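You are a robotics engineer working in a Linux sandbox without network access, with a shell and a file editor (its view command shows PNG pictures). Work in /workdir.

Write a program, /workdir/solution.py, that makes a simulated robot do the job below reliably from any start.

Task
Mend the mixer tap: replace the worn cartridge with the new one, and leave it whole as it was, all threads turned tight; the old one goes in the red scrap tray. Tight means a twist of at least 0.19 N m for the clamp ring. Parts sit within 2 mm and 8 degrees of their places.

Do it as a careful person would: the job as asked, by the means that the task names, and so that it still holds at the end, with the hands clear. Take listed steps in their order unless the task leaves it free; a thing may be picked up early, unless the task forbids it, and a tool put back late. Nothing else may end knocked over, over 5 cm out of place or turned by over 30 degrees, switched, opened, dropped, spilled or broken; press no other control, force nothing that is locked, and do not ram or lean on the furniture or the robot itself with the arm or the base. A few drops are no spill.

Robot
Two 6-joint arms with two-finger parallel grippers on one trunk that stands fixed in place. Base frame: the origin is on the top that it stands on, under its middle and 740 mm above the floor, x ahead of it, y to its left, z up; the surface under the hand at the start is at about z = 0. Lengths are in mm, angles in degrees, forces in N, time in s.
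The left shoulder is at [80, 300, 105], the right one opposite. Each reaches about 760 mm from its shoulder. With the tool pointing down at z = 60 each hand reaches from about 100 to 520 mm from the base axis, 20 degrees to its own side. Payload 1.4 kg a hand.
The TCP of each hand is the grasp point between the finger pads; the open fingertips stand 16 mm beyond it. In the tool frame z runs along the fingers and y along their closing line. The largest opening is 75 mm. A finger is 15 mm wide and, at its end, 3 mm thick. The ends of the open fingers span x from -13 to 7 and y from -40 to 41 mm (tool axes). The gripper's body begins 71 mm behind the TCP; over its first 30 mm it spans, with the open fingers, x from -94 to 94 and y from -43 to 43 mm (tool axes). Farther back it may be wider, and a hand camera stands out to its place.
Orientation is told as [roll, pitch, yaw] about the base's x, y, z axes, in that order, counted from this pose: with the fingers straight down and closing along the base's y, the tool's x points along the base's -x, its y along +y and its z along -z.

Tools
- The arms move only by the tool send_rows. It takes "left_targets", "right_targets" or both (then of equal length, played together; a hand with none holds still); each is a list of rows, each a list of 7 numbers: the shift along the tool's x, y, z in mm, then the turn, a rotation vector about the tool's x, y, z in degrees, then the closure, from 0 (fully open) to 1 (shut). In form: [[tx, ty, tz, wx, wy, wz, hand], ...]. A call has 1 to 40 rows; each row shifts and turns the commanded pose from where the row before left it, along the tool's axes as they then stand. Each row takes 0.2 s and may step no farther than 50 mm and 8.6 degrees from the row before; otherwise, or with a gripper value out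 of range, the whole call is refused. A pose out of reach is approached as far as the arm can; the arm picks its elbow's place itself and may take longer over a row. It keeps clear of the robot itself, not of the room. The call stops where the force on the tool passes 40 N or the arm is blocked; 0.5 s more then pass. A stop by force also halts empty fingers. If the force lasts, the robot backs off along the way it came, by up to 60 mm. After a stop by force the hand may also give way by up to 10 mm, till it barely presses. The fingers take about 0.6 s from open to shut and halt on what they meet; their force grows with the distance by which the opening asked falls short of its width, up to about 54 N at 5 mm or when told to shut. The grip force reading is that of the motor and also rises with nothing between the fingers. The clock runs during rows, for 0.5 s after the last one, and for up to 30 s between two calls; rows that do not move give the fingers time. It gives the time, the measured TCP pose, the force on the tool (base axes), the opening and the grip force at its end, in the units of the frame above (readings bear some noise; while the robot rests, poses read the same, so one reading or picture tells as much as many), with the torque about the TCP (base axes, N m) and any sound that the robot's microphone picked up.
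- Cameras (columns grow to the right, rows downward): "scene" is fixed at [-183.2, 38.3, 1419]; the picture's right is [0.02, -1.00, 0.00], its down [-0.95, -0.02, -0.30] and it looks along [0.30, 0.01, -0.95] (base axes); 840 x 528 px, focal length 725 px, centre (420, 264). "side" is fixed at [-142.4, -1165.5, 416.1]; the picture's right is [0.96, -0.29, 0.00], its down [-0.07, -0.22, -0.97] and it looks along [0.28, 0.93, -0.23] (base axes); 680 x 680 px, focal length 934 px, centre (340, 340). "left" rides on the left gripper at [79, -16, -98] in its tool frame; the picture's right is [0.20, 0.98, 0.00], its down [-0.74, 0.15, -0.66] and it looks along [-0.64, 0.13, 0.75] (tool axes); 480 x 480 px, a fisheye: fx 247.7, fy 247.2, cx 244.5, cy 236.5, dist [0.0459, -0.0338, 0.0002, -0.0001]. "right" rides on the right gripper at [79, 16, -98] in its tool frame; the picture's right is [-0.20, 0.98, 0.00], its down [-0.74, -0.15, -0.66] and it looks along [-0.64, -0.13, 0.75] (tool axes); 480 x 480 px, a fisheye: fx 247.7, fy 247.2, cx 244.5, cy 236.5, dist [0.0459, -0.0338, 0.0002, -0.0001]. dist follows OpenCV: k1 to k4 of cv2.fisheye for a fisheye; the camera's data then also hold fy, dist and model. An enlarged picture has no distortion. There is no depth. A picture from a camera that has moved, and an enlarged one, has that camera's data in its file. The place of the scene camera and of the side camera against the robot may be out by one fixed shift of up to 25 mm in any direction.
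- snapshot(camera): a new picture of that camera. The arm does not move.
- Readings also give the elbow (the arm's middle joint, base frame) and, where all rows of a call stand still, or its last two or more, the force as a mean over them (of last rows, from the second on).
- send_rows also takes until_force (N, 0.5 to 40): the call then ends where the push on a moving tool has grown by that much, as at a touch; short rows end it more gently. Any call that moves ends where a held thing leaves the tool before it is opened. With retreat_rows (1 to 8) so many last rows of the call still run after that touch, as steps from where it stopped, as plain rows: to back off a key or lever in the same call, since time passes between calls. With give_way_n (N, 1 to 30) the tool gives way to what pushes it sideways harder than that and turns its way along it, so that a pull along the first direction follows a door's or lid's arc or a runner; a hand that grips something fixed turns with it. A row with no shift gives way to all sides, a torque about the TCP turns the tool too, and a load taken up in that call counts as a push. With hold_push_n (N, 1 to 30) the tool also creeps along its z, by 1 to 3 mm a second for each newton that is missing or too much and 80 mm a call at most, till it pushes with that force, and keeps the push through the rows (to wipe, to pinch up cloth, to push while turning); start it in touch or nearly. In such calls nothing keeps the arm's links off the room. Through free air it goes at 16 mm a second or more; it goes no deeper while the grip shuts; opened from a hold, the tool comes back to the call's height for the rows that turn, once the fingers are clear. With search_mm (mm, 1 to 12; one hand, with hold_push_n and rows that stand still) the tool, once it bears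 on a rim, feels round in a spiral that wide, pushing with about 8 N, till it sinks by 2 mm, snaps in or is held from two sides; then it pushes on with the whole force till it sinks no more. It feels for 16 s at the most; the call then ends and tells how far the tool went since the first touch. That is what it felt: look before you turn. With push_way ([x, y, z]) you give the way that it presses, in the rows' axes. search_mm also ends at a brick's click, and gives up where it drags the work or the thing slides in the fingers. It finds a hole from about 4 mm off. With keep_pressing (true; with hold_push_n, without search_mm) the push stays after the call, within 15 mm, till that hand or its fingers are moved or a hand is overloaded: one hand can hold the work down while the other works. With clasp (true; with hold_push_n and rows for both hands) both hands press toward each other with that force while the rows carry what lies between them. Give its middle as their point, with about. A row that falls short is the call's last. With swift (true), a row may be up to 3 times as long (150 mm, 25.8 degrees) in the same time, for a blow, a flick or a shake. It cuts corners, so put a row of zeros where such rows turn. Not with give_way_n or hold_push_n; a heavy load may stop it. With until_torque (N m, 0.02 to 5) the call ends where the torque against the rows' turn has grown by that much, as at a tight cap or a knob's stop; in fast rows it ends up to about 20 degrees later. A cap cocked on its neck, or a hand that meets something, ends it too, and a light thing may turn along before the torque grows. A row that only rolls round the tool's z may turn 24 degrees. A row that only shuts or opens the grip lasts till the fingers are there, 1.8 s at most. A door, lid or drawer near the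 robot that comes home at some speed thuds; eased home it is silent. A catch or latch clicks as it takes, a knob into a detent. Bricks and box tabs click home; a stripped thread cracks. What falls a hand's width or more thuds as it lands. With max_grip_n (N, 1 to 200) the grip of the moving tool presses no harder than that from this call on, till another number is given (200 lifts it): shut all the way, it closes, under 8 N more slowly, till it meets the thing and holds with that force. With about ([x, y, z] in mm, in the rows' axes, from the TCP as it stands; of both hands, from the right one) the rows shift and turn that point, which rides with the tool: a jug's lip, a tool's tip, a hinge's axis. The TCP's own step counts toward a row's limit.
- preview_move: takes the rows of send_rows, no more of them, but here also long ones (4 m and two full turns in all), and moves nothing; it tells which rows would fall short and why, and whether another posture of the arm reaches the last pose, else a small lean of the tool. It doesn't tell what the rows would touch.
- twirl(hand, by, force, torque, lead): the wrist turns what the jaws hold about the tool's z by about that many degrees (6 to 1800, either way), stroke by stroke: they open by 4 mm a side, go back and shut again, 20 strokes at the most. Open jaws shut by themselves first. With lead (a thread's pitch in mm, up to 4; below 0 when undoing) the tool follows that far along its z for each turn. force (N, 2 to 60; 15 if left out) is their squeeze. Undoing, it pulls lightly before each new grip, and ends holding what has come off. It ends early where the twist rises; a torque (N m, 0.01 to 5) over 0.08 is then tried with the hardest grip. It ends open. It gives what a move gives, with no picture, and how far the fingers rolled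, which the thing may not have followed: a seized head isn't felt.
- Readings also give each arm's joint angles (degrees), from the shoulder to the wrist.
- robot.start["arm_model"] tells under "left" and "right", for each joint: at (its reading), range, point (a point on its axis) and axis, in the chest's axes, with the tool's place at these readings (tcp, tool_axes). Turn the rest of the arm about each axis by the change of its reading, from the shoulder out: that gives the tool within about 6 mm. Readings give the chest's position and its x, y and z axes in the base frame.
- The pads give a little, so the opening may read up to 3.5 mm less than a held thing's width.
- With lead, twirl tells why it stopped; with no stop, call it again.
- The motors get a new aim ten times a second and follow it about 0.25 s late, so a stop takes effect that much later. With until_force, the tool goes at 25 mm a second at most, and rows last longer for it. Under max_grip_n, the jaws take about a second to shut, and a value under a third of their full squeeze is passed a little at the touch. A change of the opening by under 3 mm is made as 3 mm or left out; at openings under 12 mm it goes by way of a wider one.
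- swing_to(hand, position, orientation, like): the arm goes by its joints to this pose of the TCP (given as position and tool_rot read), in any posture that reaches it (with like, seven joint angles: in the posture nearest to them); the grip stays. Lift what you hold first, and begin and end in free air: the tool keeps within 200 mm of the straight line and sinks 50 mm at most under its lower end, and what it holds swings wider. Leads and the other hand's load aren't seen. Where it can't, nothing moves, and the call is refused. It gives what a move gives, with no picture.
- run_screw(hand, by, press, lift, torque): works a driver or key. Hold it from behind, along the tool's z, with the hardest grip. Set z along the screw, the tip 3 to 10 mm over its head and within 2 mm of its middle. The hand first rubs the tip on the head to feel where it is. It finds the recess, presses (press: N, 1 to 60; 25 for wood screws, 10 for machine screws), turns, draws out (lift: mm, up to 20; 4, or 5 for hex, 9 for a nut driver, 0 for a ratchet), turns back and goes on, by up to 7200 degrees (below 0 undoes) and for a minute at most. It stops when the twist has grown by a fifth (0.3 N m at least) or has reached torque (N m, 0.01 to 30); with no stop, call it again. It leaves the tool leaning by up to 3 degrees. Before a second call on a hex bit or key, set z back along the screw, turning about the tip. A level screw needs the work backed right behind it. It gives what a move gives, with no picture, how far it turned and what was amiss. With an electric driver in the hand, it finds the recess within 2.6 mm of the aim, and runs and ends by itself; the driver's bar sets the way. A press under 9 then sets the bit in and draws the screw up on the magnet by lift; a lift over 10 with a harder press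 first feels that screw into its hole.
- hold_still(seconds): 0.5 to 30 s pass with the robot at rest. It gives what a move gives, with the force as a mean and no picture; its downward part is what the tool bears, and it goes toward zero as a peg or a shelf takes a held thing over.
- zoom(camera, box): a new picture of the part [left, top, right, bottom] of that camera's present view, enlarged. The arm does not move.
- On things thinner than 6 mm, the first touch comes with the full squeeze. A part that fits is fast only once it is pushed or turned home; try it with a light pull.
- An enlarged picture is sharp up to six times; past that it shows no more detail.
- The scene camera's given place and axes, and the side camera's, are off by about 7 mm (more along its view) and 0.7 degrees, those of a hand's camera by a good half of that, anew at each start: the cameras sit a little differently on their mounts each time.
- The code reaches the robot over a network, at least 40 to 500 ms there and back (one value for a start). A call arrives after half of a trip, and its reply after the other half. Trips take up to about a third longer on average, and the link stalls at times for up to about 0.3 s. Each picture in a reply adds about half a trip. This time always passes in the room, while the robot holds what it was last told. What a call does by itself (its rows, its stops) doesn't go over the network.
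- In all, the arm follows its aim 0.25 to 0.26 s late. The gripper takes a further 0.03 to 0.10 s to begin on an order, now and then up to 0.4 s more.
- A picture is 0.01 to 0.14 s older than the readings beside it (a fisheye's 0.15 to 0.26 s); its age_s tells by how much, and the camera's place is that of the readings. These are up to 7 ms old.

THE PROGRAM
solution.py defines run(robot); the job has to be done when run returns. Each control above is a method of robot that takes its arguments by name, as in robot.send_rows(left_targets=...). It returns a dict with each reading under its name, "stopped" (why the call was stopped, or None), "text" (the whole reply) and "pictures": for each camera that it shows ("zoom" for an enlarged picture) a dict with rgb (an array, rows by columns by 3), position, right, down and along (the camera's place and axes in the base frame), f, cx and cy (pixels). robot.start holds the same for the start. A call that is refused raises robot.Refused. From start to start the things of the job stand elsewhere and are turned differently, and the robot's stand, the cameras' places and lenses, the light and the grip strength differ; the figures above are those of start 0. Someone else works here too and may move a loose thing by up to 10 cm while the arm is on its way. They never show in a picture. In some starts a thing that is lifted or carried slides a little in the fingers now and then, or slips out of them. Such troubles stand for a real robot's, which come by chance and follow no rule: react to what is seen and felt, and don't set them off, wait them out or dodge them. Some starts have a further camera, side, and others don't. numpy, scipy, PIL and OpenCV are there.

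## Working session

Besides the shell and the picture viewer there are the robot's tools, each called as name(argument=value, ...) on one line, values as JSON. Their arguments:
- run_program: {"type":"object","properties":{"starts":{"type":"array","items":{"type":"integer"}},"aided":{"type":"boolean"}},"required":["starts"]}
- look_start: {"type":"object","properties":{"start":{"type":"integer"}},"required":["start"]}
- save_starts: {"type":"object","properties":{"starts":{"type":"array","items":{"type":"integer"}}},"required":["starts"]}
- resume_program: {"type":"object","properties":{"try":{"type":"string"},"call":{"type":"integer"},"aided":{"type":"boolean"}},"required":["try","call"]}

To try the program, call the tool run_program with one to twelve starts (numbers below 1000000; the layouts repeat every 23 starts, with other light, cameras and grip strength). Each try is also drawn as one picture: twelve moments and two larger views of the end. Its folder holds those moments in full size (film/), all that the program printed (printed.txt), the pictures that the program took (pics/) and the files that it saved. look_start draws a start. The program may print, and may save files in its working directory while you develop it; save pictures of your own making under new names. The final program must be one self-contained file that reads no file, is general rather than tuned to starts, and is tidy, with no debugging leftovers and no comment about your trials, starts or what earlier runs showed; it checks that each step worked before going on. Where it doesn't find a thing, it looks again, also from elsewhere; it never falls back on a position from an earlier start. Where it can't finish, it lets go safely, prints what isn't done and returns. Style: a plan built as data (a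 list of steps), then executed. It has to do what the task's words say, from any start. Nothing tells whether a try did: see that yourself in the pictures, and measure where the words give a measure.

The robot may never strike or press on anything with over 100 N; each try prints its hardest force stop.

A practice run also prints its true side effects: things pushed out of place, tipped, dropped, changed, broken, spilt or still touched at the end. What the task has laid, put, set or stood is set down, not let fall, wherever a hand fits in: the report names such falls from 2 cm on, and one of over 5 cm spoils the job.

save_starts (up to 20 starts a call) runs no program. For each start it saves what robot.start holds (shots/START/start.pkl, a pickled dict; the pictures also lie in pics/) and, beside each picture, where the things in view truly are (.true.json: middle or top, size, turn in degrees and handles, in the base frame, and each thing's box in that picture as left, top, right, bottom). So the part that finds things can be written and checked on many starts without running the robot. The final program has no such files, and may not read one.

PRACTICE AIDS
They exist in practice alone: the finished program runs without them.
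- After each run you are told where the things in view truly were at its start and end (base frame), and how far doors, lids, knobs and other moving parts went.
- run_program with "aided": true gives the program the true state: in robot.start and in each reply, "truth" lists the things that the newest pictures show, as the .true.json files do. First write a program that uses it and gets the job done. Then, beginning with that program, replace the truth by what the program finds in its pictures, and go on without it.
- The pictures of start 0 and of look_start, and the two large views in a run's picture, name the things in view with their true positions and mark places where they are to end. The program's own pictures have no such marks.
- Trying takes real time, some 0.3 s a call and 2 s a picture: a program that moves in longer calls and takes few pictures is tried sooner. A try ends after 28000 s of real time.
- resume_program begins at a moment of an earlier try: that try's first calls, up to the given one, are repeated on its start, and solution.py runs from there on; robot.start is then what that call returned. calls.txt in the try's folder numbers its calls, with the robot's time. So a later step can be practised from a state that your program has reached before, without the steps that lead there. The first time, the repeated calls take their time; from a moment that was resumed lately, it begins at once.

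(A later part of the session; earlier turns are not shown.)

```bash
cd /workdir && cat dev/b.sh dev/hooks.py dev/drop.py dev/off.py dev/t19.py dev/t20.py dev/lg.sh; ls runs
```

```text
# usage: b.sh runner.py ["('run',k)"]
cd /workdir; { cat src/*.py dev/hooks.py; echo "RESUME=${2:-None}"; [ -z "$1" ] || cat "$1"; } > solution.py; python3 -m py_compile solution.py
import os, pickle, time, copy, traceback
OUT=open('log.txt','w'); FITS=open('fits.pkl','wb'); NFIT=[0]; T0=time.time()
np.set_printoptions(precision=1,suppress=True,linewidth=200)
def say(*a): print(*a,file=OUT,flush=True)
def truth(r): return {t['name']:t for t in r['truth']}
def show(a,tag=''):
    r=a.reply; say(tag,'| t',r['clock'],a.tool.p,'F',a.reading('wrist_force'),'T',r[a.side+'_wrist_torque'],'w',a.width,a.reading('grasp_force'),(r['stopped'] or '')[:260], *[l for l in r['text'].split('\n') if not l.startswith(('left_','right_','chest','clock','stopped')) and 'allow a turn' not in l])
def log_fit(tag,views,fit,before,after):
    NFIT[0]+=1; say('  #%d'%NFIT[0],tag,'%.2f'%fit.share,'n',fit.points,'moved',before.twist_to(after))
    o=fit.outlines[-1]; im=o.view.rgb[:,:,::-1].copy()
    if len(o.at):
        for u,d in zip(o.at,o.offsets(3)): cv2.circle(im,tuple(int(x) for x in np.round(u*8)),8,(0,255,0) if abs(d)<max(1,.22*o.scale) else (0,0,255),-1,cv2.LINE_AA,3)
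    cv2.putText(im,'%s %.2f'%(tag,fit.share),(4,im.shape[0]-8),0,.6,(255,0,255),2)
    cv2.imwrite('fit%03d.jpg'%NFIT[0],im,[1,80])

class Counted:
    def __init__(s,robot,start=None): s._r=robot; s.n=0; s.start=start or robot.start; s.Refused=robot.Refused; s.seen={}
    def __getattr__(s,k):
        f=getattr(s._r,k)
        def g(**kw):
            r=f(**kw); s.n+=1
            if k in('snapshot','zoom'):
                for t in r.get('truth',()):
                    if 'centre' in t and t['name'] in ('mixer tap body','new cartridge','worn cartridge','dome cover','tap lever','clamp ring','red scrap tray'):
                        v=np.r_[t['centre'],t['yaw'],t.get('tilt',0)]
                        if t['name'] not in s.seen or np.abs(v-s.seen[t['name']])[[0,1,2,4]].max()>3 : s.seen[t['name']]=v; say('      TRUE',s.n,t['name'],v)
            elif r.get('stopped') or 'heard' in r['text']: say('      call',s.n,k,r.get('stopped'),[l for l in r['text'].split('\n') if 'heard' in l])
            return r
        return g
def things(job): return dict(job.parts,body=job.body,tray=job.tray,board=job.board)
def save_state(job,k):
    P=lambda p: None if p is None else (p.p,p.R)
    d=dict(n=job.robot.n,k=k,side=job.arm.side,shift=job.overhead.shift,things={n:(p.place,P(p.pose)) for n,p in things(job).items()},
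      arms={s:((a.offsets,a.sag),a.drift,a.aim,a.aim_known,P(a.mount),a.closure,{k:v for k,v in a.reply.items() if k not in('pictures','truth')}) for s,a in job.arms.items()},
      grip=(P(job.grip.hand),job.grip.width,job.grip.attitude),blocked=job.blocked,before=job.before is not None)
    pickle.dump(d,open('state%s.pkl'%k,'wb'))
    if k==0: pickle.dump(job.robot.start,open('start.pkl','wb'))
    if job.before is not None and not os.path.exists('before.pkl'): pickle.dump(job.before.rgb,open('before.pkl','wb'))
def load_state(robot,path,k):
    d=pickle.load(open(f'/workdir/runs/{path}/state{k}.pkl','rb')); st=pickle.load(open(f'/workdir/runs/{path}/start.pkl','rb')); pickle.dump(st,open('start.pkl','wb'))
    job=Job(Counted(robot,st)); job.robot.n=d['n']; P=lambda p: None if p is None else Pose(*p)
    job.arm=job.arms[d['side']]; job.overhead.shift=d['shift']
    for n,(pl,p) in d['things'].items(): t=things(job)[n]; t.place=pl; t.pose=P(p)
    for s,(o,dr,aim,kn,m,c,r) in d['arms'].items(): a=job.arms[s]; a.drift,a.aim,a.aim_known,a.mount,a.closure=dr,aim,kn,P(m),c; a.offsets,a.sag=o; a.take(r)
    if 'grip' in d:
        job.grip=Grip(P(d['grip'][0]),*d['grip'][1:]); job.blocked=d['blocked']
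        if d['before']: job.before=View({**st['pictures']['scene'],'rgb':pickle.load(open(f'/workdir/runs/{path}/before.pkl','rb'))},job.overhead.shift)
    elif k==3: job.before=job.overhead.snapshot()
    return job
STEP=[0,0]
def dev_start(robot):
    if not RESUME: return Job(Counted(robot)),0
    job=load_state(robot,*RESUME); say('resumed',RESUME)
    if '_' in str(RESUME[1]): job.attempt(Job.recover)
    return job,int(str(RESUME[1]).split('_')[0])
def dev_step(job,k,what):
    STEP[:]=k,0; save_state(job,k); say('==',k,what,'call',job.robot.n,'real %.0f cpu %.0f'%(time.time()-T0,time.process_time()))
def dev_trouble(job,e):
    tag='%d_%d'%tuple(STEP); STEP[1]+=1
    print('TROUBLE',tag,e[:70]); say('TROUBLE',tag,e[:200],'call',job.robot.n); show(job.arm,'trouble'); save_state(job,tag)

def run(robot):
    job,first=dev_start(robot)
    rng=np.random.default_rng(int(abs(job.robot.start['right_position'][0]*10+job.robot.start['left_position'][1]*1000))+SEED)
    for k,(what,step,*names) in enumerate(PLAN[:3]):
        if k<first: continue
        dev_step(job,k,what)
        if job.attempt(step): return print('fail',k)
    def drop(job,part,height,tilt,roll):
        job.hold(part); spot=job.free_spot(part); pose=(spot*part.pose.inv).shifted(Z*height)
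        az=job.arm.azimuth(pose.p)
        pose=pose.nudged(np.r_[0,0,0,heading(az)*roll]).nudged(np.r_[0,0,0,np.cross(heading(az),Z)*tilt])
        job.travel(job.arm.lifted(pose,pose.p[2])); job.arm.grip(75); job.put(part,'lost',job.world(part)); say('DROPPED',part.name,part.pose.p,part.pose.lean)
    def mend(job,part):
        job.hold(part,for_tap=True); job.lay_aside(part)
    for k,name in enumerate(('lever','dome','new')):
        if 3+2*k<first-1: continue
        part=job.parts[name]
        if 3+2*k>=first:
            dev_step(job,3+2*k,'drop '+name)
            if job.attempt(drop,part,rng.uniform(70,130),rng.uniform(0,45),rng.choice([-1,1])*rng.uniform(35,65)): print('fail drop',name); continue
        dev_step(job,4+2*k,'mend '+name)
        print(name,job.attempt(mend,part))
        if job.at('hand'): job.let_go()
    dev_step(job,99,'done')
SEED=0
import glob,sys,os
os.chdir('/tmp')
exec(''.join(open(f).read() for f in sorted(glob.glob('/workdir/src/*.py')))+open('/workdir/dev/hooks.py').read())
say=print
class Rb:
    Refused=Exception; start=None
    def preview_move(s,**k): return {'text':''}
def load(run,k):
    return load_state(Rb(),run,k)
# offline: grips over all layouts
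from t11 import *
from t11 import T_
import util
G=util.src(); G['say']=lambda *a: LOG.append(' '.join(map(str,a))); LOG=[]
globals().update(G)
class Rb:
    def preview_move(s,**k): return {'text':''}
def bench(s):
    r=Rb(); r.start=pickle.load(open(f'shots/{s}/start.pkl','rb')); T=T_(s); j=Job(r); j.arm=j.arms['left' if s==5 else 'right']
    j.put(j.body,'table',upright([*T['dome cover']['centre'][:2],8],T['dome cover']['yaw']-90))
    j.put(j.parts['new'],'table',upright(np.array(T['new cartridge']['centre'])-Z*30,T['new cartridge']['yaw']+90))
    t=T['red scrap tray']; j.put(j.tray,'table',upright([*t['centre'][:2],t['centre'][2]-14],t['yaw']))
    t=T['mixer tap board']; j.put(j.board,'table',upright([*t['centre'][:2],0],t['yaw']+90))
    return j,T

def fake_pick(j,p,for_tap):
    g=j.grip=j.choose_grip(p,for_tap); j.arm.tool=g.on(j.world(p)); j.arm.width=g.width; j.put(p,'hand',j.world(p))
def fake_lay(j,p):
    sp=j.free_spot(p); j.put(p,'table',sp); return sp
if __name__=='__main__':
  for s in range(23):
    j,T=bench(s); LOG.clear(); t0=time.time(); out=[]
    P=j.parts
    for n in ('lever','dome','ring'):
        if n=='ring': out.append('tilt%d'%j.ring_tilt(P[n])); P[n].pose=raised(96)
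        fake_pick(j,P[n],False); sp=fake_lay(j,P[n]); out.append('%s(%d,%d)d%d'%(n[0],*sp.p[:2],np.linalg.norm(sp.p-j.tap.p)))
    fake_pick(j,P['worn'],False); sp=j.tray_spot(P['worn']); out.append('tray%d m%d'%(j.tray.pose.inv(sp.p)[0].round(),j.arm.margin(sp*P['worn'].pose.inv))); j.put(P['worn'],'table',sp)
    for n in ('new','ring','dome','lever'):
        for k in range(3):
            fake_pick(j,P[n],True)
            if j.tap_placing(P[n],P[n].pose.inv)[0]>UNFIT: break
            fake_lay(j,P[n]); out.append('REGRIP'+n)
        j.put(P[n],'tap',j.tap*raised(P[n].seat))
    print(s,*out,'|',*['/'.join(l.split()[-5::2]) for l in LOG],'%.0fs'%(time.time()-t0))
from t19 import *
import t19
rng=np.random.default_rng(1)
for name,tip in (('ring',0),('ring',1),('dome',0),('dome',1),('new',0),('lever',0),('lever',1),('lever',2),('lever',3)):
  res=[]; t0=time.time()
  for trial in range(8):
    j,T=bench(int(rng.integers(23))); p=j.parts[name]; 
    for q in ('lever','dome'):
        if name!='lever' and q!=name: j.parts[q].place='lost'
    while 1:
        pt=j.tap.p+heading(rng.uniform(0,360))*rng.uniform(110,220); pt[2]=0
        p.place='lost'
        if room(np.array([[*pt[:2],20,40]]),j.posts()).min()>0 and pt[0]<500: break
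    roll,pitch=p.tips[tip]
    j.put(p,'table',upright(pt+Z*j.floor(pt,p),rng.uniform(0,360))*p.resting(turn(Y*pitch)@turn(X*roll)))
    LOG.clear(); seq='r%d:'%np.linalg.norm(pt-j.arm.joints.foot)
    try:
      for k in range(5):
        fake_pick(j,p,True)
        if j.grip.attitude is None and j.tap_placing(p,p.pose.inv)[0]>UNFIT: seq+='OK'; break
        sp=fake_lay(j,p); seq+='%d>'%sp.lean
        best=min(p.lyings(),key=lambda r:np.linalg.norm(rotvec(r.R@sp.R.T))) if sp.lean>45 or j.grip.attitude is not None and abs(sp.lean-24.7)<0.2 else upright((0,0,0),sp.yaw)
        j.put(p,'table',best.shifted(sp(Z*p.height/2)*(1,1,0)+Z*8))
    except Trouble as e: seq+=str(e)[-9:]
    res.append(seq)
  print(name,p.tips[tip],res,'%.1fs'%((time.time()-t0)/8))
# usage: lg.sh run from to [pattern-to-drop]
awk -v a="== $2 " -v b="== $3 " 'index($0,a)==1{f=1} index($0,b)==1{f=0} f' /workdir/runs/$1/log.txt | grep -v "^settle\|^slot${4:+\\|$4}" | sed 's/stopped in row \([0-9]*\) ([a-z]* hand)/STOP\1/; s/; the commanded pose.*//; s/ | t [0-9.]*//; s/  */ /g; s/\[ /[/g' | cut -c1-150
003_start0
004_start0
005_start6
006_start6
007_start1
007_start10
007_start12
007_start15
007_start21
007_start3
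007_start7
007_start8
008_start21
009_start21
010_start21
011_start10
011_start21
011_start3
012_start21
013_start21
014_start21
015_start21
016_start21
017_start4
018_start0
019_start0
019_start11
019_start5
020_start0
021_start0
022_start0
023_start0
024_start0
025_start1
025_start11
025_start13
025_start16
025_start19
025_start2
025_start3
025_start5
026_start0
026_start11
026_start14
026_start3
026_start5
026_start7
027_start7
028_start7
```

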